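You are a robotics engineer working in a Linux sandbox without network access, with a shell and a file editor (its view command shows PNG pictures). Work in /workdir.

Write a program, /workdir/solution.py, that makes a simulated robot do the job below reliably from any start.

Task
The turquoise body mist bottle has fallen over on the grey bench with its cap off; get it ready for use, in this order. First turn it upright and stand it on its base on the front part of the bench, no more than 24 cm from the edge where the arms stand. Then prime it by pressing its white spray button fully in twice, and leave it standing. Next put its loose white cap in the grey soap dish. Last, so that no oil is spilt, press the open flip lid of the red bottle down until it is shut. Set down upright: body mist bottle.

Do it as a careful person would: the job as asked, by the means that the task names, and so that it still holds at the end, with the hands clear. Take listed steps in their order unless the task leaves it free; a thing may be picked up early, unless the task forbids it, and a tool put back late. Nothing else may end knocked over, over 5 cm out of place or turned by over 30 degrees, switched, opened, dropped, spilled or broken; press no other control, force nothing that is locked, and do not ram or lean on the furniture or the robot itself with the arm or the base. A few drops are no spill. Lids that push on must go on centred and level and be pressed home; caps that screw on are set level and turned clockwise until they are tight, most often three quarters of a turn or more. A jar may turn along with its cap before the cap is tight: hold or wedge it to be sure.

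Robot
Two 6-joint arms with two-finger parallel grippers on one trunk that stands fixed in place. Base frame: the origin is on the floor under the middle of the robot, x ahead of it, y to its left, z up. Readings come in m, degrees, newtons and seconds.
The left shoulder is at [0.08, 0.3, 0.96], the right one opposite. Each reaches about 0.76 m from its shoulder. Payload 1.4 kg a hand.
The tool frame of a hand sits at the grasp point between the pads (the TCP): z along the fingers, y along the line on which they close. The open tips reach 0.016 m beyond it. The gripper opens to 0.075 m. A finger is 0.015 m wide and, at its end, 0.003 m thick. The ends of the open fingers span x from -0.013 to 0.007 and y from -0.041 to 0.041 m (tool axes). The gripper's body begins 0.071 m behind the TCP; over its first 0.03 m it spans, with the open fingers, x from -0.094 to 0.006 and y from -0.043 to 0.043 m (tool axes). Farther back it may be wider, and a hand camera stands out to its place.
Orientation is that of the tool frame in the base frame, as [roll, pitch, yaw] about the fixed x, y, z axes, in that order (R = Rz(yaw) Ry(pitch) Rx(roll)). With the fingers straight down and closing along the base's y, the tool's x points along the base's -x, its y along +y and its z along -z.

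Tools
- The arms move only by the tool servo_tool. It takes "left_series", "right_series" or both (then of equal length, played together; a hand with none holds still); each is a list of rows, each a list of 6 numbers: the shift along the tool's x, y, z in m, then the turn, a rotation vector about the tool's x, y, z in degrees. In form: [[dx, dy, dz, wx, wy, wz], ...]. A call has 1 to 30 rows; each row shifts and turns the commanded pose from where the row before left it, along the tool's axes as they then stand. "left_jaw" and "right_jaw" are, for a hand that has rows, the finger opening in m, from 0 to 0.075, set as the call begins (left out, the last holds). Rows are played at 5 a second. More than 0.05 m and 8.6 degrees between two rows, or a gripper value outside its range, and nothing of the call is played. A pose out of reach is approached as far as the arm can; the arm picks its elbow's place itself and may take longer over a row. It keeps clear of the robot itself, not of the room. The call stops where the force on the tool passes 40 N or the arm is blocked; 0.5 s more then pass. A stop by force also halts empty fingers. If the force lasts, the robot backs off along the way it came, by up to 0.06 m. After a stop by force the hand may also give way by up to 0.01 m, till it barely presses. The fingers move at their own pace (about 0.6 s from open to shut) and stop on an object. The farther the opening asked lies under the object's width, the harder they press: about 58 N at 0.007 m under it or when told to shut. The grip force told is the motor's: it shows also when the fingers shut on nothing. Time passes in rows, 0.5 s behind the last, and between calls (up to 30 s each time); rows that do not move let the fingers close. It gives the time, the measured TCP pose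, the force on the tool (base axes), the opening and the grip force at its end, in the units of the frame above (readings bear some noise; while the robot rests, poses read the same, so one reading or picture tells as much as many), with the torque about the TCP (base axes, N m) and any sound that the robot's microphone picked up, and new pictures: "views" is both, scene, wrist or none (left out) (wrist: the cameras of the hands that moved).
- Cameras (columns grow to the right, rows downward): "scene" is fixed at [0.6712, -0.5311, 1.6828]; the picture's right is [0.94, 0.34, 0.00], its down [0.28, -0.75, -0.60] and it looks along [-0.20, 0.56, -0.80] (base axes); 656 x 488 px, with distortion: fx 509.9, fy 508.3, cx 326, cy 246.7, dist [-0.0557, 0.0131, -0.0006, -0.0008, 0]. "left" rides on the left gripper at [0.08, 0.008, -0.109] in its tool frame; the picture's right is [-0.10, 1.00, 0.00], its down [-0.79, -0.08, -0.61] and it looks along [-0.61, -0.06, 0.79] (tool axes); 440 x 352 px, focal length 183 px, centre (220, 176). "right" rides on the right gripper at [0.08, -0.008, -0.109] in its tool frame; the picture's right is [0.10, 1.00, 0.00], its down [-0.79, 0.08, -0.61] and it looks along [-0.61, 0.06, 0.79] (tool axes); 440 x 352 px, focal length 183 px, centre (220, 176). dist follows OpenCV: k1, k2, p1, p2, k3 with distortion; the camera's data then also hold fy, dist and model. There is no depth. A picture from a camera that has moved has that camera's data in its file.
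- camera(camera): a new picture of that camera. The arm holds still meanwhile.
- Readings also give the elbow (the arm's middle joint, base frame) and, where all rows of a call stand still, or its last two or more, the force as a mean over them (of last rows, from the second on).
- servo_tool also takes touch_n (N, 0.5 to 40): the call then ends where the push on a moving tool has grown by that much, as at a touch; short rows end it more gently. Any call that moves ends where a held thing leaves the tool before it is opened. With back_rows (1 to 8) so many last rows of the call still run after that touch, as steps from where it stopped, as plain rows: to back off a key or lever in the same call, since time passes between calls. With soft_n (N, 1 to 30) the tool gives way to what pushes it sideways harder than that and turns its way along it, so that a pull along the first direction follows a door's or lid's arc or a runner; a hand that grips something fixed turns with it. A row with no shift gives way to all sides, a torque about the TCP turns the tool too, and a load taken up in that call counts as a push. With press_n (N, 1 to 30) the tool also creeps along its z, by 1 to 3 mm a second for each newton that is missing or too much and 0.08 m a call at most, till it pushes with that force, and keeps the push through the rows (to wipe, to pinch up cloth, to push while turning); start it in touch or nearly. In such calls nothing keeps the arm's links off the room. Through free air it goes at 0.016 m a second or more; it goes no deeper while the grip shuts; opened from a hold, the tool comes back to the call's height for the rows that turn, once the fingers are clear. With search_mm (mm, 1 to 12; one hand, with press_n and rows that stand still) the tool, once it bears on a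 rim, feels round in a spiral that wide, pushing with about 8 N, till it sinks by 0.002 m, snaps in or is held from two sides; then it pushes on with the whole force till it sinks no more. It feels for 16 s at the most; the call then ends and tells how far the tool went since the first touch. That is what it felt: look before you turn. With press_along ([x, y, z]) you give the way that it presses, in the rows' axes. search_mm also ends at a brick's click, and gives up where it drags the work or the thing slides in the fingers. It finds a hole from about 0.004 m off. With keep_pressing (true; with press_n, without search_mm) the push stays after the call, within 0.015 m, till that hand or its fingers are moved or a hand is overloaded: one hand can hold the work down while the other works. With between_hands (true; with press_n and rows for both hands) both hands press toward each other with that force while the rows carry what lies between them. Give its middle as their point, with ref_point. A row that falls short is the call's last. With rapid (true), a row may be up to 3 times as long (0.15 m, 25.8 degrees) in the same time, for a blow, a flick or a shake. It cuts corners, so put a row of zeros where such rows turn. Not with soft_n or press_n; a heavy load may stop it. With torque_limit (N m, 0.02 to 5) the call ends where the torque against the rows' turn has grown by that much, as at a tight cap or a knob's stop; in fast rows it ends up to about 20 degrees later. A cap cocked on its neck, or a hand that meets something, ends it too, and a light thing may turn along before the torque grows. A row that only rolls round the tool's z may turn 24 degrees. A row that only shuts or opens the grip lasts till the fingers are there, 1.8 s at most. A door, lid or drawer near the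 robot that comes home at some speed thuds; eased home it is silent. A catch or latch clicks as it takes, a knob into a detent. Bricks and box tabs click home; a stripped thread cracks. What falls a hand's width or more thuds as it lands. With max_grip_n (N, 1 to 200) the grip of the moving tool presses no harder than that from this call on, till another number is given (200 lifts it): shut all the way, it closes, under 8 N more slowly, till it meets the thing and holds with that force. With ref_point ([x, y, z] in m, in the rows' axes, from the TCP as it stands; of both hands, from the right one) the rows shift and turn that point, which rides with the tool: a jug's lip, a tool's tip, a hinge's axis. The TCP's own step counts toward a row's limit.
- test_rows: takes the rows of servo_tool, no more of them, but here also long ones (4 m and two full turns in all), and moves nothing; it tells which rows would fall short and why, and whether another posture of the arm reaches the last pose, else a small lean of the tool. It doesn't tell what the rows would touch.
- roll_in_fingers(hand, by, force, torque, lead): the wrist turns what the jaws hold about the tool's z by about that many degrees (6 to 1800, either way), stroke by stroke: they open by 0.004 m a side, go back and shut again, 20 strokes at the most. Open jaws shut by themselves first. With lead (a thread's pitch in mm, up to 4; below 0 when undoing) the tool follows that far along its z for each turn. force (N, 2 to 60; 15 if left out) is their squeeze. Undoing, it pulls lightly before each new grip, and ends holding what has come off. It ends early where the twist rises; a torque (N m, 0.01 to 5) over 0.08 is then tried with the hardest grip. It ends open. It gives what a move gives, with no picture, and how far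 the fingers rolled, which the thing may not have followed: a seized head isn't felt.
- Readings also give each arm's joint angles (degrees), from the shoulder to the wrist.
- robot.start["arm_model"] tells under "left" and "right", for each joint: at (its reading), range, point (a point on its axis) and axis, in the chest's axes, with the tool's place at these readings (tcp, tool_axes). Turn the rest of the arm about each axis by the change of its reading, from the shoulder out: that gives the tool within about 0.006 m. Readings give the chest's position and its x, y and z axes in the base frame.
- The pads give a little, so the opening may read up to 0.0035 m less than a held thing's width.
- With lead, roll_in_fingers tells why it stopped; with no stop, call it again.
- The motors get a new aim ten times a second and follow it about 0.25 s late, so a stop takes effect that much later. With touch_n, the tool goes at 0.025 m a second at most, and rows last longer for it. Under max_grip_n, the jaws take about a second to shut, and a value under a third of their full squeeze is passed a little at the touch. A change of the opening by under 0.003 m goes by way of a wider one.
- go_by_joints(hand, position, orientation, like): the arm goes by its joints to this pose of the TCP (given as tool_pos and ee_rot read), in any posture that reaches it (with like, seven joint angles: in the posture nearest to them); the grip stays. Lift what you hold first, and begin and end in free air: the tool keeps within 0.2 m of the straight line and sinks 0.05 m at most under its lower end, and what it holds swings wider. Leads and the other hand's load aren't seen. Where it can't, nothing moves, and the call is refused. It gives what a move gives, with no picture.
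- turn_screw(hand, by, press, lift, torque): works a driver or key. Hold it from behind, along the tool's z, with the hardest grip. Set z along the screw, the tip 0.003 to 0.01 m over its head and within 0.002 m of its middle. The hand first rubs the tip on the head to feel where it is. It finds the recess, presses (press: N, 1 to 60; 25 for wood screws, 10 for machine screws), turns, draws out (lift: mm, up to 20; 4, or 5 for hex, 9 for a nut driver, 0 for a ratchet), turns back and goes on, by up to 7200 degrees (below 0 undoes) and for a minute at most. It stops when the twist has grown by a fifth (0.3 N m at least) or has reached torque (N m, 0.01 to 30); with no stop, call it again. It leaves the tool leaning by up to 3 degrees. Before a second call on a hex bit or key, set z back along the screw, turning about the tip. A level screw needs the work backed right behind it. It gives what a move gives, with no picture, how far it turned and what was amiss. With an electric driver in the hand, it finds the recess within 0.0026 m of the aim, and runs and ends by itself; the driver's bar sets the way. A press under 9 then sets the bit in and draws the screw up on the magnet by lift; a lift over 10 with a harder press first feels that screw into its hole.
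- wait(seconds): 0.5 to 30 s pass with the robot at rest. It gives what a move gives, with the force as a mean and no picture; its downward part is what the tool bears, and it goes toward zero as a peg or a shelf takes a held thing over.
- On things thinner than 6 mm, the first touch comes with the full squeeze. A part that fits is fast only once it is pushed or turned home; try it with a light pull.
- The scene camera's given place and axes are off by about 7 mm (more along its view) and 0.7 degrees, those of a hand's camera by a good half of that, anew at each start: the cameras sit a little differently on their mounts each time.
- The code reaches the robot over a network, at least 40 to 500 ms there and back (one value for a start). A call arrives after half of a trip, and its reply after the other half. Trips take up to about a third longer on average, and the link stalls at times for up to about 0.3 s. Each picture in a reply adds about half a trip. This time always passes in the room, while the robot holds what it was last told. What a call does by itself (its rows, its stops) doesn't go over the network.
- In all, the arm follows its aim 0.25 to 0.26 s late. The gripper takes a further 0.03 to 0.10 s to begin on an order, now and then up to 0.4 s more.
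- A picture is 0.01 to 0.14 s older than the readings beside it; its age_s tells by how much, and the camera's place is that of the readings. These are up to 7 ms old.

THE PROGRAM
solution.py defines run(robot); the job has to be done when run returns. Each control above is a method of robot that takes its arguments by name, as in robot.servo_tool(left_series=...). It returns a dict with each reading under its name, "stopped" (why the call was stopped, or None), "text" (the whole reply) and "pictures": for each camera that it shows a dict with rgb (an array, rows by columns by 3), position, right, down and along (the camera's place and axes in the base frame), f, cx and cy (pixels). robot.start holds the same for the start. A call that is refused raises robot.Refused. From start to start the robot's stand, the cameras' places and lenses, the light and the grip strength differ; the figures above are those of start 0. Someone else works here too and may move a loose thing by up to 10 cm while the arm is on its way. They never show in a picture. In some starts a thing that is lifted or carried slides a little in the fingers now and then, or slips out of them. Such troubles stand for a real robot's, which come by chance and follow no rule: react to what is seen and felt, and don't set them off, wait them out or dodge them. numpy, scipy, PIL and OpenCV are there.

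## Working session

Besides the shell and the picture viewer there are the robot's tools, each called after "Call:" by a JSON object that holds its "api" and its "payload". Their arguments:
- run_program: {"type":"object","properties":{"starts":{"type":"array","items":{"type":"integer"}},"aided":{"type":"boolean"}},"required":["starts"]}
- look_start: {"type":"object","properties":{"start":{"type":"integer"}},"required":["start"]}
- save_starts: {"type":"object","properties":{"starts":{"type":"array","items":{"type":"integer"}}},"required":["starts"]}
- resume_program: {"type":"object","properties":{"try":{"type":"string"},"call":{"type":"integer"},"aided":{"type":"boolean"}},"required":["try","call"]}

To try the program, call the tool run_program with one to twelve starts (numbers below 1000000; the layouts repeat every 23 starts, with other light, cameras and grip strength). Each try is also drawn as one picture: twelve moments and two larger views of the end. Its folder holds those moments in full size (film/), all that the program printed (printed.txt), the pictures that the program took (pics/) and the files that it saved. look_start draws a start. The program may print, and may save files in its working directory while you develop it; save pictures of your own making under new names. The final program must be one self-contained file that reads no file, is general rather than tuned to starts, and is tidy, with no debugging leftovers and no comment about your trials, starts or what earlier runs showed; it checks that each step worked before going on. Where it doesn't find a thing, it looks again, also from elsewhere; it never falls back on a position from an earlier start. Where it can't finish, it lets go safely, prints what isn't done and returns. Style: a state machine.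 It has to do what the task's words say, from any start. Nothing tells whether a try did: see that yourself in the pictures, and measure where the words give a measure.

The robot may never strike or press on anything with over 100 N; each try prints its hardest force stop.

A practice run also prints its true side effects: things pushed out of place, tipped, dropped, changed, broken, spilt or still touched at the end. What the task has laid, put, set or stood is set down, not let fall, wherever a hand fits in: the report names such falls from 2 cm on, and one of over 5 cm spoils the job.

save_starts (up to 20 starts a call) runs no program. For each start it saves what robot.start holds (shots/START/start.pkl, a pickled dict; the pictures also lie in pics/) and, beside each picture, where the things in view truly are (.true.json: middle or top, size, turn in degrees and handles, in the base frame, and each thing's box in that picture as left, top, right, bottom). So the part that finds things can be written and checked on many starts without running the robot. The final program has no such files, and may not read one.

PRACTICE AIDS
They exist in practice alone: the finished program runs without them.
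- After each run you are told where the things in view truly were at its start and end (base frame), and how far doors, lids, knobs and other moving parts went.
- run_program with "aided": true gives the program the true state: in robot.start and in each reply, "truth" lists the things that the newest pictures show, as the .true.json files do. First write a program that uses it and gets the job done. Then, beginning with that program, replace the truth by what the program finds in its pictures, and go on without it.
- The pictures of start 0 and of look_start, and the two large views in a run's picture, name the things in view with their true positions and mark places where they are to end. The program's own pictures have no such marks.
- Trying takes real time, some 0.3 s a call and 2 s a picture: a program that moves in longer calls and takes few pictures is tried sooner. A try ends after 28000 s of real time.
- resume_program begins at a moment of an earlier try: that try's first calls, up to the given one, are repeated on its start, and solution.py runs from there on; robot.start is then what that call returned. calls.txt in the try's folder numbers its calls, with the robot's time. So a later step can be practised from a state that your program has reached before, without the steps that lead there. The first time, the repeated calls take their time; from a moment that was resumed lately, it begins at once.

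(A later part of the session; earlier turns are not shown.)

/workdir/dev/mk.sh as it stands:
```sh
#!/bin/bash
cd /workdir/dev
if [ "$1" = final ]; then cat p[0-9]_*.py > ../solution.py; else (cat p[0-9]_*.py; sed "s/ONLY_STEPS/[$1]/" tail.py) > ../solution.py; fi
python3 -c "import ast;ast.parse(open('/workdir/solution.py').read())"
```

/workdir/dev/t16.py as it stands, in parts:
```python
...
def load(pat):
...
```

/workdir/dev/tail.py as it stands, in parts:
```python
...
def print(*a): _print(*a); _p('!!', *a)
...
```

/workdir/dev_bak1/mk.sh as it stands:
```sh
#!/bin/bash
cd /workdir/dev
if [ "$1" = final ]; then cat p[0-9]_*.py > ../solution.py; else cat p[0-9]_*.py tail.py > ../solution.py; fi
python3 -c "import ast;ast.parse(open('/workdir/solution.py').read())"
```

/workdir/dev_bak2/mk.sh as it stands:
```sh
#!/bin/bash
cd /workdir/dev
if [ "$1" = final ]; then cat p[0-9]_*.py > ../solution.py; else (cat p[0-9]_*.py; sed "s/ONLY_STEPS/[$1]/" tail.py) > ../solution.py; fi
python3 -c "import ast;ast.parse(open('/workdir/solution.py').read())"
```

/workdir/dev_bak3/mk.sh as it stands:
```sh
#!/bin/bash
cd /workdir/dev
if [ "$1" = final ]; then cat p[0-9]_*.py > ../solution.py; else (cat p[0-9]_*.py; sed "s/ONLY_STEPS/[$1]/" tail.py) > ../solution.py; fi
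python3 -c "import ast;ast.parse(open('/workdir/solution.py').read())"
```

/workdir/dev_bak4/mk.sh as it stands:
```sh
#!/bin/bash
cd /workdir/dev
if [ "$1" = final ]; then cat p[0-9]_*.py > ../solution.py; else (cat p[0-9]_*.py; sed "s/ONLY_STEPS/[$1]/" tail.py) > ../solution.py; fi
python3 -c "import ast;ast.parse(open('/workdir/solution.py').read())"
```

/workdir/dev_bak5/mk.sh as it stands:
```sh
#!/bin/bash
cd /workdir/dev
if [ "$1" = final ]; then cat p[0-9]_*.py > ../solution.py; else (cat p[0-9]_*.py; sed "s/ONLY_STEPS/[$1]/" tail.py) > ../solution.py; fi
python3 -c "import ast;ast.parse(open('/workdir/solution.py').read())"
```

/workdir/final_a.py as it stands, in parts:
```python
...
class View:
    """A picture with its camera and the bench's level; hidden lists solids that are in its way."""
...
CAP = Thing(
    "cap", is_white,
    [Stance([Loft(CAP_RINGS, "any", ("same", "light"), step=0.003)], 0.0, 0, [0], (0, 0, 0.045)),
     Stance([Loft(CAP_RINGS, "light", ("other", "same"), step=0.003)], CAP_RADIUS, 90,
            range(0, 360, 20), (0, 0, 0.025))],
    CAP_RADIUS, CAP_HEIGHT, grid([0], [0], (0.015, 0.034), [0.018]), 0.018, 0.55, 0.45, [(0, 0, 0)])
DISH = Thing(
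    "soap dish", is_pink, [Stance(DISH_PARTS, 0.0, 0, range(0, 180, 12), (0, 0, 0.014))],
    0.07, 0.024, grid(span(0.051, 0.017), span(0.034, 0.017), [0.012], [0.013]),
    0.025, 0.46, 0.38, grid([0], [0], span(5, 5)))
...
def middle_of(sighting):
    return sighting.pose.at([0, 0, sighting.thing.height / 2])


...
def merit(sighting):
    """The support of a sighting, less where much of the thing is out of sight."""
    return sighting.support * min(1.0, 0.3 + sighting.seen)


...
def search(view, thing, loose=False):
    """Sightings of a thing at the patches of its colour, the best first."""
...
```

View /workdir/runs/042_start5524/film.png

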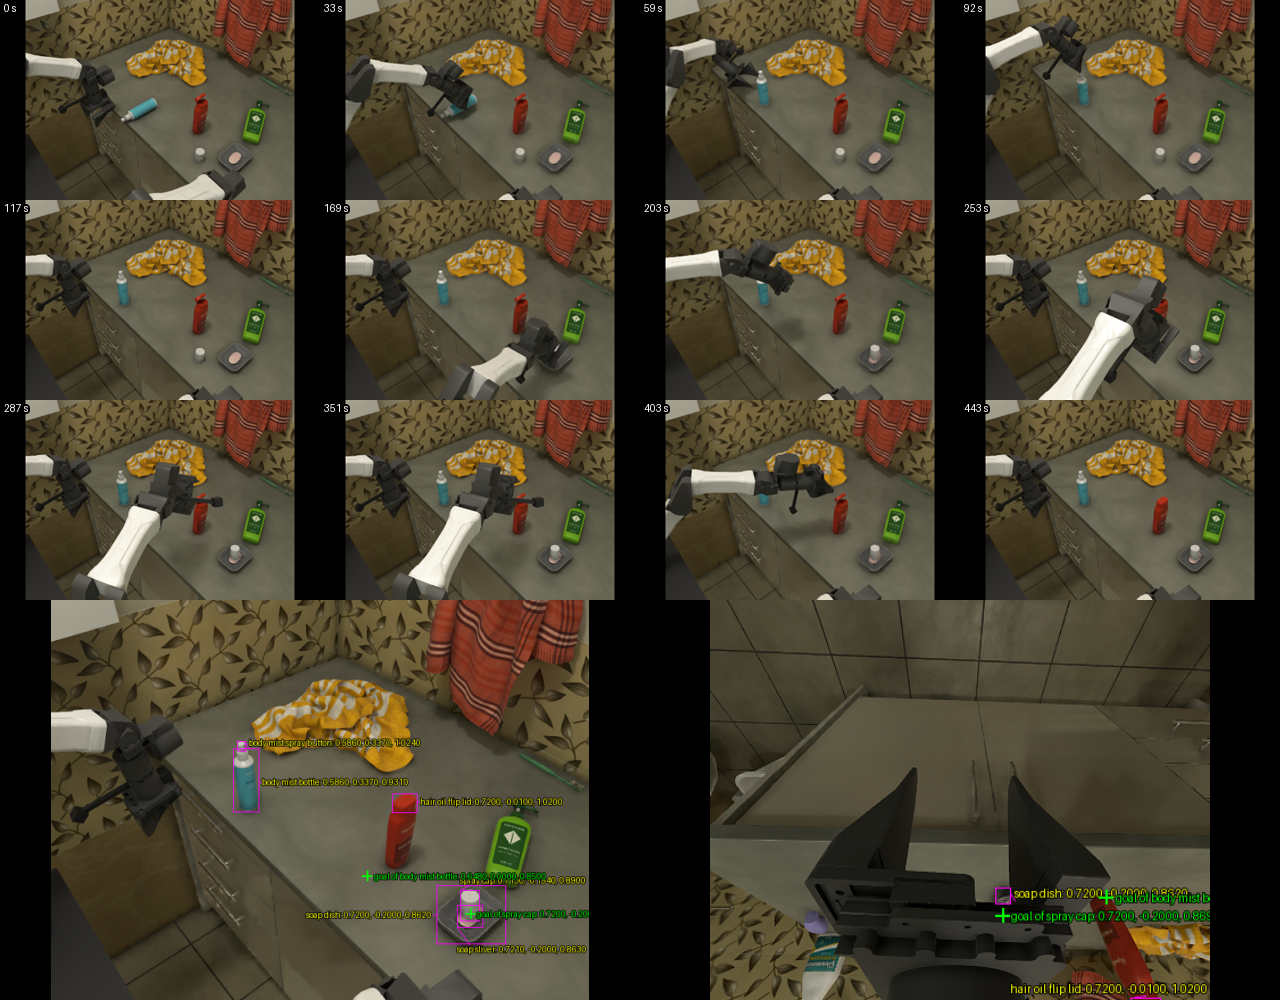

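```bash
cd /workdir/dev; cat > t40.py <<'P'
from dv import *
from PIL import Image
def pic(f):
    d=json.load(open(f[:-4]+'.json')); d['rgb']=np.asarray(Image.open(f).convert('RGB')); return d
if __name__=='__main__':
  run,lo,hi=sys.argv[1],int(sys.argv[2]),int(sys.argv[3])
  for f in sorted(glob.glob('../runs/%s/pics/*.png'%run)):
    n=int(os.path.basename(f)[:3])
    if lo<=n<=hi:
        v=View(pic(f)); loose='scene' not in f; o=os.path.basename(f)[:-4]
        for th in (DISH,CAP):
            for s in search(v,th,loose)[:1+(th is CAP)]:
                if merit(s)>.3: o+=' | %s t%d m%.2f seen%.2f %s'%(th.name[-4:],s.stance.tilt,merit(s),s.seen,np.round(middle_of(s)*1000).astype(int))
        print(o)
P
python3 t40.py 042_start5524 103 150; echo; python3 t40.py 042_start7746 101 134
```

```text
103_scene | dish t0 m0.63 seen1.00 [ 721 -199  862] | cap t0 m0.53 seen1.00 [ 731 -183  874] | cap t90 m0.52 seen1.00 [ 739 -187  866]
105_left
106_scene | dish t0 m0.63 seen1.00 [ 721 -199  862] | cap t0 m0.52 seen1.00 [ 731 -183  874] | cap t90 m0.52 seen1.00 [ 737 -185  867]
109_right | dish t0 m0.42 seen1.00 [ 707 -194  858] | cap t0 m0.43 seen1.00 [ 702 -198  875]
110_scene | dish t0 m0.63 seen1.00 [ 721 -199  862] | cap t0 m0.53 seen1.00 [ 731 -183  874] | cap t90 m0.53 seen1.00 [ 737 -185  867]
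115_left | cap t90 m0.31 seen1.00 [713 -62 867] | cap t90 m0.31 seen1.00 [707 -68 866]
116_scene | dish t0 m0.63 seen1.00 [ 721 -199  862] | cap t0 m0.54 seen1.00 [ 731 -184  874] | cap t90 m0.52 seen1.00 [ 737 -185  867]
122_right | cap t90 m0.38 seen0.35 [ 746 -188  867] | cap t90 m0.34 seen0.39 [ 745 -188  867]
123_scene | dish t0 m0.64 seen1.00 [ 721 -199  862] | cap t90 m0.53 seen1.00 [ 737 -185  867] | cap t90 m0.53 seen1.00 [ 740 -187  866]
126_scene | dish t0 m0.63 seen1.00 [ 721 -199  862] | cap t0 m0.53 seen1.00 [ 731 -183  874] | cap t90 m0.52 seen1.00 [ 737 -185  867]
128_left
129_scene | dish t0 m0.62 seen1.00 [ 721 -199  862] | cap t90 m0.53 seen1.00 [ 740 -187  866] | cap t0 m0.52 seen1.00 [ 731 -183  874]
132_right | dish t0 m0.42 seen1.00 [ 702 -193  865] | cap t0 m0.44 seen1.00 [ 705 -198  872]
133_scene | dish t0 m0.64 seen1.00 [ 721 -199  862] | cap t0 m0.53 seen1.00 [ 731 -184  874] | cap t90 m0.52 seen1.00 [ 737 -185  867]
138_left | dish t0 m0.33 seen1.00 [741 -44 858] | cap t90 m0.30 seen1.00 [710 -61 870]
139_scene | dish t0 m0.62 seen1.00 [ 721 -199  862] | cap t0 m0.53 seen1.00 [ 731 -183  874] | cap t90 m0.53 seen1.00 [ 737 -185  867]
145_right | cap t90 m0.34 seen0.39 [ 741 -189  869] | cap t90 m0.31 seen1.00 [539  18 865]
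146_scene | dish t0 m0.64 seen1.00 [ 721 -199  862] | cap t90 m0.53 seen1.00 [ 740 -187  866] | cap t0 m0.52 seen1.00 [ 731 -183  874]
149_scene | dish t0 m0.63 seen1.00 [ 721 -199  862] | cap t0 m0.53 seen1.00 [ 731 -183  874] | cap t90 m0.52 seen1.00 [ 737 -185  867]

101_scene | cap t0 m0.53 seen1.00 [ 670 -242  874] | cap t90 m0.49 seen1.00 [ 672 -249  866]
103_left
104_scene | cap t0 m0.52 seen1.00 [ 670 -242  874] | cap t90 m0.50 seen1.00 [ 672 -250  866]
107_right | dish t0 m0.49 seen1.00 [ 688 -228  867] | cap t0 m0.48 seen1.00 [ 686 -224  876]
108_scene | cap t0 m0.52 seen1.00 [ 670 -242  874] | cap t90 m0.48 seen1.00 [ 672 -249  866]
113_left | cap t0 m0.32 seen1.00 [743 -86 875] | cap t0 m0.30 seen1.00 [ 650 -133  876]
114_scene | cap t0 m0.52 seen1.00 [ 670 -242  874] | cap t90 m0.46 seen1.00 [ 673 -248  866]
120_right | cap t90 m0.32 seen1.00 [493  26 868]
121_scene | cap t0 m0.53 seen1.00 [ 670 -242  874] | cap t90 m0.50 seen1.00 [ 672 -250  866]
127_left | cap t0 m0.48 seen0.35 [552 407 871] | cap t90 m0.40 seen0.32 [547 411 865]
128_scene | cap t0 m0.53 seen1.00 [ 670 -242  874] | cap t90 m0.50 seen1.00 [ 672 -250  866]
133_right | dish t0 m0.50 seen0.94 [ 688 -253  875] | cap t0 m0.32 seen0.88 [ 659 -224  876]
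134_scene | cap t0 m0.52 seen1.00 [ 670 -242  874] | cap t90 m0.50 seen1.00 [ 672 -250  866]
```

```bash
cd /workdir; dev/mk.sh
```

```text
(no output)
```

Call:
{"api": "run_program", "payload": {"starts": [5524], "aided": true}}

```text
start 5524: the program ran to its end; ended at 242 s after 112 calls; force stops 0; side effects: none; picture: runs/044_start5524/film.png
truly, at the start (base frame, m): body mist bottle middle [0.599, 0.23, 0.872], turned -90.0 degrees; bench front top [0.648, 0.0, 0.85], turned -180.0 degrees; body mist spray button middle [0.506, 0.23, 0.872], slid to -0.0 (shut 0.0, open 0.005); spray cap middle [0.62, -0.11, 0.874], turned -180.0 degrees; soap dish middle [0.72, -0.2, 0.862], turned -180.0 degrees; hair oil flip lid middle [0.72, 0.003, 1.031], turned to 60.0 degrees (shut 0.0, open 150.0); soap sliver middle [0.72, -0.2, 0.863], turned -174.0 degrees; hair oil bottle middle [0.72, -0.01, 0.932], turned 0.0 degrees
truly, at the end (base frame, m): body mist bottle middle [0.585, 0.339, 0.931], turned 21.0 degrees; bench front top [0.648, 0.0, 0.85], turned -180.0 degrees; body mist spray button middle [0.585, 0.339, 1.024], slid to -0.0 (shut 0.0, open 0.005); spray cap middle [0.72, -0.197, 0.89], turned -171.0 degrees; soap dish middle [0.72, -0.2, 0.862], turned -180.0 degrees; hair oil flip lid middle [0.72, -0.01, 1.02], turned to -0.0 degrees (shut 0.0, open 150.0); soap sliver middle [0.723, -0.2, 0.863], turned -174.0 degrees
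truly, parts that move: body mist spray button slides from 0 (shut) to 5 (open) mm: -0 at the start, -0 to 5 on the way, -0 at the end; hair oil flip lid turns from 0 (shut) to 150 (open) degrees: 60 at the start, -0 to 60 on the way, -0 at the end; top bench drawer slides from 0 (shut) to 475 (open) mm: -0 at the start, -0 to -0 on the way, -0 at the end; second bench drawer slides from 0 (shut) to 475 (open) mm: 0 at the start, 0 to 0 on the way, 0 at the end; conditioner pump slides from 0 (shut) to 14 (open) mm: -0 at the start, -0 to -0 on the way, -0 at the end; left bench cupboard door turns from 0 (shut) to 108 (open) degrees: 0 at the start, 0 to 0 on the way, 0 at the end
The job is done.
```

```bash
cd /workdir; cp final_a.py solution.py; sed -n '/place_cap\/let_go\/draw_back/,/shut_lid/p' runs/044_start5524/dbg.txt | grep -v "miss\|search \(body\|red\)\|park" | sed 's/ M\[.*//; s/ err.*//' | cut -c1-110 | head -32
```

```text
 81 t178 place_cap/let_go/draw_back r n13 [ 678.9 -192.6  931.2] g64.7  |
    search soap dish st0 sup0.56 seen1.00 p[ 721. -199.  850.] tilt0.1 az-0
    search cap st0 sup0.71 seen1.00 p[ 733. -190.  850.] tilt0.4 az0
 84 t193 shut_lid/approach/travel l n30 [ 637.9  109.7 1035.7] g5.9  |
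```

```bash
cd /workdir && md5sum solution.py final_a.py && wc -l solution.py && ls dev && cat dev/p6_job.py
```

```text
caec4efaac513987545e3e738dc15671  solution.py
caec4efaac513987545e3e738dc15671  final_a.py
1861 solution.py
a1.py
a2.py
a3.py
a4.py
c1.py
c2.py
c3.py
c4.py
dv.py
e1.py
e10.py
e2.py
e3.py
e4.py
e40.py
e41.py
e42.py
e43.py
e5.py
e6.py
ed.py
exp_base.py
f1.py
f2.py
g1.py
g2.py
g3.py
g4.py
h1.py
h2.py
h3.py
j1.py
j2.py
k1.py
k2.py
k3.py
kin.py
mk.sh
mkres.py
model.py
p0_head.py
p1_geo.py
p2_view.py
p3_things.py
p4_arm.py
p5_plan.py
p6_job.py
shape.json
t1.py
t10.py
t11.py
t12.py
t13.py
t14.py
t15.py
t16.py
t17.py
t18.py
t2.py
t20.py
t21.py
t22.py
t23.py
t24.py
t25.py
t26.py
t27.py
t28.py
t29.py
t3.py
t30.py
t31.py
t32.py
t33.py
t34.py
t35.py
t36.py
t4.py
t40.py
t5.py
t6.py
t7.py
t8.py
t9.py
tail.py
tail_drop.py
tail_drop2.py
tail_look.py
tail_press.py
tail_right.py
v1.py
v2.py
v3.py
v4.py
v5.py
v6.py
x_aim.py
x_block.py
x_peak.py
x_press.py


# ---------------------------------------------------------------- the job

PARK = (0.34, 0.33, 0.93, 0, 5, 0)      # x, y, z, azimuth, tilt and roll of the left hand
LOOKOUTS = [(0.46, 0.18, 1.10, -8, 30, 0), (0.62, 0.06, 1.15, -25, 60, 100),
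            (0.64, 0.28, 1.15, -10, 65, -100)]
FRONT_DEPTH = 0.24
MOST_TRIES = 7
MOST_SETBACKS = 14

# A thing in a hand: how it was seen before, its pose in the tool frame, and the state that
# brings it where it is to go.
Load = namedtuple("Load", "arm sighting hold state")


class Job:
    """The state machine. Each state is a method that returns the next state."""

    def __init__(self, robot):
        self.robot = robot
        self.arms = [Arm(robot, side) for side in ("left", "right")]
        self.room = Room()
        self.fresh = set()
        self.busy = set()
        self.load = None
        self.tries = Counter()
        self.cap_places = []
        self.setbacks = 0
        self.standing = False
        self.presses = 0
        self.cap_released = False
        self.cap_in_dish = False
        self.lid_shut = False

    # ------------------------------------------------------------ looking

    def scene_view(self):
        """A new picture from the scene camera, shifted like all else that is known."""
        picture = self.robot.camera(camera="scene")["pictures"]["scene"]
        return View(picture, camera_frame(picture).shifted(self.room.offset), level=self.room.level)

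    def believes(self, sighting, loose):
        """Whether a sighting is clear, on the bench, and not one that has twice led nowhere."""
        thing, middle = sighting.thing, middle_of(sighting)
        in_vain = sum(thing is CAP and norm(middle - place) < 0.035 for place in self.cap_places)
        return (merit(sighting) >= thing.sure and sighting.seen > 0.75 * loose
                and middle[0] > self.room.edge - 0.015 and in_vain < 2)

    def find(self, view, thing, loose):
        """Search a picture for a thing and note it if it is found."""
        if thing is CAP:
            white = [arm.chain.balls(arm.q, arm.gap)[-11:] for arm in self.arms]
            white += [placed(seen.thing.balls, seen.pose) + [0, 0, 0, 0.005 * (seen.thing is MIST)]
                      for name, seen in self.room.things.items() if name in (MIST.name, OIL.name)]
            view = view.without(np.concatenate(white))
        for sighting in search(view, thing, loose):
            if self.believes(sighting, loose):
                self.room.things[thing.name] = sighting
                self.fresh.add(thing.name)
                return sighting
        return None

    def find_all(self, view, things, loose):
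        return all([self.find(view, thing, loose) for thing in things])

    def survey(self):
        """Note all that the scene camera sees."""
        if self.room.edge is not None:
            self.room.shift(-self.room.offset)
        view = self.scene_view()
        self.fresh.clear()
        self.room.edge = self.room.edge or find_edge(view)
        for arm in self.arms:
            self.room.edge = self.room.edge or find_edge(arm.view())
        if self.room.edge is None:
            raise Setback("the bench's edge is not seen")
        self.room.note_clutter(view)
        self.find_all(view, (MIST, OIL, DISH, CAP), False)

    def look_round(self, *things):
        """Look from other places until one picture shows these things; tell whether one did."""
        for station, arm in product(LOOKOUTS, self.arms):
            self.travel(arm, self.station(arm, station))
            found = self.find_all(arm.view(), things, True)
            found = found or self.find_all(self.scene_view(), things, False)
            self.park(arm)
            if found:
                return True
        return False

    def need(self, thing):
        """A fresh sighting of a thing, from other places if the survey had none."""
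        if thing.name not in self.fresh and not self.look_round(thing):
            self.cap_places.clear()
            raise Setback(f"the {thing.name} is not seen")
        return self.room.things[thing.name]

    def first_look(self, view, thing):
        """Place a thing against a hand's fingers; it may have been moved since it was seen."""
        sighting, least = track(view, self.room.things[thing.name], 0.04), thing.likely
        if merit(sighting) < least:
            if self.find(self.scene_view(), thing, False):
                least -= 0.08
            sighting = track(view, self.room.things[thing.name], 0.06)
        if thing is CAP and not is_upright(sighting):   # from afar, a standing cap may look so too
            stood = ORIGIN.shifted(middle_of(sighting) - CAP_RADIUS * UP)
            other = track(view, sighting._replace(stance=CAP.stances[0], pose=stood), 0.04)
            sighting = max(sighting, other, key=merit)
        return self.accept(sighting, least)

    def look_again(self, view, thing, reach):
        """Place a thing anew against a hand's fingers; it has to be where it was."""
        before = self.room.things[thing.name]
        sighting = track(view, before, reach)
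        self.accept(sighting, thing.likely - 0.1 * (apart(sighting, before) < 0.007))
        if angle_between(sighting.pose.R[:, 2], before.pose.R[:, 2]) > 12:
            raise Setback(f"the {thing.name} has been moved")
        return sighting

    def accept(self, sighting, least):
        """Note a hand's sighting if it has this merit, and shift all else that is known with it."""
        thing, before = sighting.thing, self.room.things[sighting.thing.name]
        if merit(sighting) < least:
            self.find(self.scene_view(), thing, False)
            raise Setback(f"the {thing.name} is not where it was seen")
        alike = sighting.stance.tilt == before.stance.tilt
        self.room.shift((middle_of(sighting) - middle_of(before)) * [1, 1, alike])
        self.room.things[thing.name] = sighting
        return sighting

    # ------------------------------------------------------------ moving

    @staticmethod
    def station(arm, place):
        x, y, z, azimuth, tilt, roll = place
        side = 1 if arm.side == "left" else -1
        return Pose(np.array([x, side * y, z]), tool_axes(side * azimuth, tilt, side * roll))

    def travel(self, arm, pose, jaw=None):
        """Take an empty hand to a pose by a clear way."""
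        self.busy.add(arm)
        others = [other.chain.balls(other.q, other.gap) for other in self.arms if other is not arm]
        obstacles = np.concatenate([self.room.obstacles()] + others)
        path = route(arm, arm.chain.angles(pose), self.room, obstacles, max(arm.gap, jaw or 0.0))
        arm.follow(path, jaw=jaw, max_grip_n=200)

    def park(self, arm):
        self.travel(arm, self.station(arm, PARK))
        self.busy.remove(arm)

    def approach(self, thing, planner):
        """Bring a hand before a thing, planning anew from what that hand sees; return the plan."""
        sighting, looker = self.need(thing), None
        for _ in range(4):
            plan = planner(sighting)
            arm, standoff = plan.arm, aimed(plan, sighting, 0.0)
            miss = arm.pose.inverse() @ standoff
            if arm is looker and norm(miss.p) < 0.05 and np.degrees(norm(rotvec(miss.R))) < 16:
                return plan
            for other in self.busy - {arm}:
                self.park(other)
            self.travel(arm, standoff, plan.jaw)
            sighting, looker = self.first_look(arm.view(), thing), arm
        raise Setback(f"no hand comes to rest before the {thing.name}")

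    def close_in(self, plan, thing):
        """Go from the standoff to the planned pose, with a look on the way; return the sighting."""
        arm, sighting = plan.arm, self.room.things[thing.name]
        for start, end in ((0.1, 0.55), (0.55, 1.0)):
            if end == 1.0:
                sighting = self.look_again(arm.view(), thing, 0.015)
            if norm(aimed(plan, sighting, start).p - arm.pose.p) > 0.012 * (1.1 - start):
                arm.glide(aimed(plan, sighting, start), jaw=plan.jaw)
            arm.glide(aimed(plan, sighting, end), 0.008, jaw=plan.jaw)
        return sighting

    def take(self, thing, choices, state):
        """Grip and lift a thing for one of these kinds of goals; return the state that follows."""
        plan = self.approach(thing, lambda seen: plan_pick(self.arms, seen, choices, self.room))
        arm, sighting = plan.arm, self.close_in(plan, thing)
        arm.settle(aimed(plan, sighting, 1.0), arm.pose.R[:, 2], 0.003)
        self.load = Load(arm, sighting, squeezed(sighting.pose, arm.pose), state)
        arm.grip(0.0, 200 if thing is MIST else 15)
        self.check_grip()
        lifted = arm.pose.shifted(0.025 * UP)
        arm.glide(lifted, 0.008)
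        arm.settle(lifted, UP, 0.012)
        self.check_grip()
        return state

    def holds(self):
        arm, sighting, hold, _ = self.load
        return abs(arm.gap + 0.001 - 2 * gripped_radius(sighting.thing, hold)) < 0.005

    def check_grip(self):
        if not self.holds():
            raise Setback(f"the {self.load.sighting.thing.name} is not between the fingers")

    def check_hold(self, view):
        """See how the load now sits in the fingers."""
        arm, sighting, hold, _ = self.load
        seen = track_held(view, sighting._replace(pose=arm.pose @ hold), arm.pose)
        if seen.support > 0.42 and seen.seen > 0.25:
            self.load = self.load._replace(hold=arm.pose.inverse() @ seen.pose)

    def carry(self, choices):
        """Bring the load over a goal of the first list that has one in reach; return that goal."""
        arm, sighting, hold, _ = self.load
        for goals in choices:
            plan = delivery(arm, arm.q, sighting.thing, hold, goals, self.room)
            if plan:
                arm.follow(plan[1])
                self.check_grip()
                return plan[0]
        raise Setback(f"there is no way to set the {sighting.thing.name} down as it is held")

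    def lower_onto(self, goal, start, step):
        """Lower the load from this height over its goal until it bears on something."""
        arm, sighting, hold, _ = self.load
        over = (goal @ hold.inverse()).shifted(start * UP)
        arm.glide(over, 0.006)
        arm.settle(over, -UP, step / 2)
        if not arm.lower(start + 0.04, step):
            raise Setback(f"the {sighting.thing.name} finds nothing to rest on")
        self.check_grip()

    def let_go(self):
        arm, sighting, hold, _ = self.load
        thing, pose = sighting.thing, arm.pose @ hold
        stance = thing.stances[0 if pose.R[2, 2] > 0.7 else 1]
        self.room.things[thing.name] = sighting._replace(pose=pose, stance=stance)
        arm.grip(max(release_jaw(thing, pose), min(WIDE_OPEN, arm.gap + 0.012)))
        self.load = None
        arm.draw_back(withdrawn(arm.pose).p - arm.pose.p)

    # ------------------------------------------------------------ states

    def begin(self):
        """Draw both hands back from the bench, out of the scene camera's way."""
        for arm in self.arms:
            arm.anchor()
            arm.glide(self.station(arm, PARK), 0.02)
        return self.review

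    def review(self):
        """Look over the bench and choose the first step that is not done."""
        for arm in list(self.busy):
            self.park(arm)
        if self.setbacks > MOST_SETBACKS:
            return None
        self.survey()
        bottle = self.need(MIST)
        depth = bottle.pose.p[0] - self.room.edge
        self.standing = is_upright(bottle) and depth < FRONT_DEPTH - 2 * MIST_RADIUS
        if not self.standing:
            self.presses = 0
        if self.cap_released:
            self.check_cap()
        steps = [step for step, done, _ in self.steps() if not done]
        if not steps:
            return None
        if not self.tries[steps[0]]:
            self.room.failures.clear()
        self.tries[steps[0]] += 1
        return steps[0] if self.tries[steps[0]] <= MOST_TRIES else None

    def check_cap(self):
        """The cap that was let go in the dish is held to be there unless it is seen elsewhere."""
        if CAP.name in self.fresh or not self.cap_in_dish and self.look_round(DISH, CAP):
            self.cap_in_dish = is_in_dish(self.room.things[CAP.name], self.room.things[DISH.name])
        elif not self.cap_in_dish:
            print("The cap was let go in the soap dish, but no camera makes it out there.")
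            self.cap_in_dish = True

    def pick_mist(self):
        return self.take(MIST, (standing_goals, lying_goals), self.place_mist)

    def place_mist(self):
        """Stand the bottle up or, if this hold does not allow it, lay it ready for a better one."""
        arm, taken = self.load.arm, self.load.sighting
        # The bottle rested level: the lean that it was seen with is the hand's own error.
        skew = taken.pose.R @ levelled(taken).R.T
        goal = self.carry([(cost, Pose(p, skew @ R)) for cost, (p, R) in goals(arm, self.room)]
                          for goals in (standing_goals, lying_goals))
        self.check_hold(arm.view())
        self.lower_onto(goal, 0.022, 0.005)
        self.check_hold(arm.view())
        if angle_between((arm.pose @ self.load.hold).R[:, 2], goal.R[:, 2]) > 8:
            raise Setback("the body mist bottle has swung in the fingers")
        self.let_go()
        return self.review

    def prime(self):
        plan = self.approach(MIST, lambda bottle: plan_press(self.arms, bottle, self.room))
        self.close_in(plan, MIST)
        arm, misses = plan.arm, 0
        while self.presses < 2:
            if self.touch_button(arm):
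                self.press_button(arm)
                self.presses += 1
            elif (misses := misses + 1) > 2:
                raise Setback("the fingers do not come down on the middle of the spray button")
            arm.draw_back(PRESS_WAIT * UP)
        arm.draw_back(0.01 * UP - 0.04 * arm.pose.R[:, 2])
        return self.review

    def touch_button(self, arm):
        """Lay the fingertips on the button; tell whether they are near enough to its middle."""
        button = self.look_again(arm.view(), MIST, 0.012).pose.at(MIST_HEIGHT * UP)
        R = arm.chain.pose(arm.goal).R
        touch = Pose(button - R @ FINGERTIP, R)
        arm.glide(touch.shifted(0.007 * UP), 0.003)
        arm.settle(touch.shifted(0.007 * UP), -UP)
        arm.glide(touch, 0.002, free=False)
        return norm((arm.pose.at(FINGERTIP) - button)[:2]) < 0.0025

    @staticmethod
    def press_button(arm):
        """Press the button under the fingertips until it clicks, then on to the end of its travel.

        The hand's drift is taken back after each push, so that the bottle does not lean.
        """
        rest, aim, clicks, start = arm.aim, arm.aim, arm.clicks, arm.pose.at(FINGERTIP)
        try:
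            for before, force in ((0.0, 6.0), (6.0, 11.0), (11.0, 13.5)):
                drift = arm.push(aim, np.linspace(before, force, 4)[1:]) - start
                if norm(drift) > 0.018:
                    raise Setback("the fingers missed the spray button")
                aim = arm.chain.angles(arm.chain.pose(aim).shifted(drift * [-0.7, -0.7, 0]))
                if arm.clicks > clicks:
                    break
            last = min(PRESS_FORCE, MOST_LEAD / arm.chain.give(aim))
            stroke = np.interp(range(1, 11), (0, 4, 7, 10), (force, PRESS_FORCE, PRESS_FORCE, last))
            depth = (start - arm.push(aim, stroke))[2]
            if arm.clicks == clicks or not 0.005 < depth < 0.022:
                raise Setback("the spray button did not go fully in")
        finally:
            arm.play([rest])

    def pick_cap(self):
        self.need(DISH)
        self.cap_places.append(middle_of(self.need(CAP)))
        return self.take(CAP, [dish_goals], self.place_cap)

    def place_cap(self):
        """Set the cap on the very middle of the rounded soap."""
        arm = self.load.arm
        goal = self.carry([dish_goals(arm, self.room)])
        offset = goal.p - self.room.things[DISH.name].pose.at(SOAP_TOP * UP)
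        view = arm.view()
        soap = soap_top(view, self.first_look(view, DISH))
        self.check_hold(view)
        held = arm.pose @ self.load.hold
        # The dish is level: the lean that it is seen with is the hand's own error.
        way = turn_between(soap.R[:, 2], UP) @ (soap.p - held.p) + offset
        swung = angle_between(held.R[:, 2], goal.R[:, 2]) > 8
        self.lower_onto(Pose(held.p + way, goal.R if swung else held.R), 0.01, 0.0035)
        arm.relax()
        self.cap_released = True
        self.let_go()
        return self.review

    def shut_lid(self):
        plan = self.approach(OIL, lambda bottle: plan_lid(self.arms, bottle, self.room))
        self.close_in(plan, OIL)
        arm, view, clicks = plan.arm, plan.arm.view(), plan.arm.clicks
        opening, bottle = lid_opening(view, self.look_again(view, OIL, 0.012).pose)
        if opening > 70:
            raise Setback("the lid is open too far to be pressed down")
        R = arm.chain.pose(arm.goal).R
        arc = [Pose(bottle.at(point) - R @ UNDERSIDE, R) for point in lid_path(opening)]
        self.fold_lid(arm, arc, bottle, hinge_seen(view, bottle))
        home = self.press_lid(arm, clicks, arc[-1].p[2])
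        arm.lift_off()
        self.lid_shut = home and lid_opening(arm.view(), bottle)[0] <= 10
        if not self.lid_shut and arm.clicks > clicks:
            from_afar = self.find(self.scene_view(), OIL, False)
            self.lid_shut = from_afar is not None and from_afar.stance is OIL.stances[0]
        if not self.lid_shut:
            raise Setback("the lid has not stayed shut")
        return self.review

    @staticmethod
    def fold_lid(arm, arc, bottle, hinge):
        """Lay the fingers on the lid's top corner and follow its arc in short stages.

        A push from the side would tip the light bottle sooner than it folds the lid. So after each
        stage the fingers shift against any lean of the bottle, and press more if they stay behind.
        """
        arm.glide(arc[0].shifted(0.011 * UP), 0.003)
        arm.settle(arc[0].shifted(0.011 * UP), -UP)
        arm.glide(arc[0].shifted(0.001 * UP), 0.002, free=False)
        clicks, across, shift = arm.clicks, bottle.R[:, 1], -0.003 * UP
        for stage in [arc[k:k + 2] for k in range(1, len(arc), 2)] + 2 * [arc[-1:]]:
            arm.trace([pose.shifted(shift) for pose in stage])
            if arm.clicks > clicks:
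                return
            lean = (hinge_seen(arm.view(), bottle) - hinge) @ across
            if abs(lean) > 0.016:
                arm.glide(arm.pose.shifted(-lean * across), 0.003, free=False)
                raise Setback("the red bottle leans instead of its lid")
            behind = arm.pose.p[2] - stage[-1].p[2]
            shift = shift - (lean - np.clip(lean, -0.002, 0.002)) * across
            shift = shift - np.clip(0.7 * behind, -0.002, 0.004) * UP

    @staticmethod
    def press_lid(arm, clicks, height):
        """Press on the lid until it has clicked or bears the whole force; tell whether it did."""
        rest, force, home = arm.aim, 0.0, False
        while not home and arm.pose.p[2] > height - 0.01:
            arm.push(rest, force + np.array([0.25, 0.5, 0.75]))
            force += 0.75
            home = arm.clicks > clicks or force >= LID_FORCE
        arm.push(rest, np.linspace(force, 0.0, 5)[1:])
        return home

    def recover(self):
        """Try again with a load that is still held, or put it back; else draw the hands back."""
        if self.load:
            self.load.arm.play([self.load.arm.aim] * 5)
        if self.load and self.load.arm.gap > 0.005:
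            self.tries[self.load.state] += 1
            weary = self.tries[self.load.state] % 3 == 0 or self.setbacks > MOST_SETBACKS
            if weary or not self.holds():
                return self.put_back
            self.load.arm.draw_back(0.02 * UP)
            return self.load.state
        self.load = None
        for arm in self.busy:
            self.room.failures.append((arm, arm.pose.R[:, 2]))
            arm.lift_off()
        return self.review

    def put_back(self):
        """Set the load down where it was taken, or else where it is."""
        arm, sighting, hold, _ = self.load
        plan = delivery(arm, arm.q, sighting.thing, hold, [(0.0, sighting.pose)], self.room)
        if plan and self.holds():
            arm.follow(plan[1])
        arm.lower(0.3, 0.005)
        self.let_go()
        return self.review

    def after_setback(self):
        self.setbacks += 1
        return self.recover if self.setbacks <= MOST_SETBACKS + 4 else None

    def steps(self):
        """The job's steps in order: the state that begins each, whether it is done, its name."""
        return [(self.pick_mist, self.standing, "standing the body mist bottle at the front"),
                (self.prime, self.presses >= 2, "priming it"),
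                (self.pick_cap, self.cap_in_dish, "putting its cap in the soap dish"),
                (self.shut_lid, self.lid_shut, "shutting the red bottle's lid")]


def run(robot):
    job = Job(robot)
    state = job.begin
    while state:
        try:
            state = state()
        except Exception as trouble:    # whatever it is, a held thing must still be set down
            print(f"{state.__name__}: {trouble}")
            state = job.after_setback()
    undone = [name for _, done, name in job.steps() if not done]
    print("Not done: " + "; ".join(undone) + "." if undone else "The job is done.")
```

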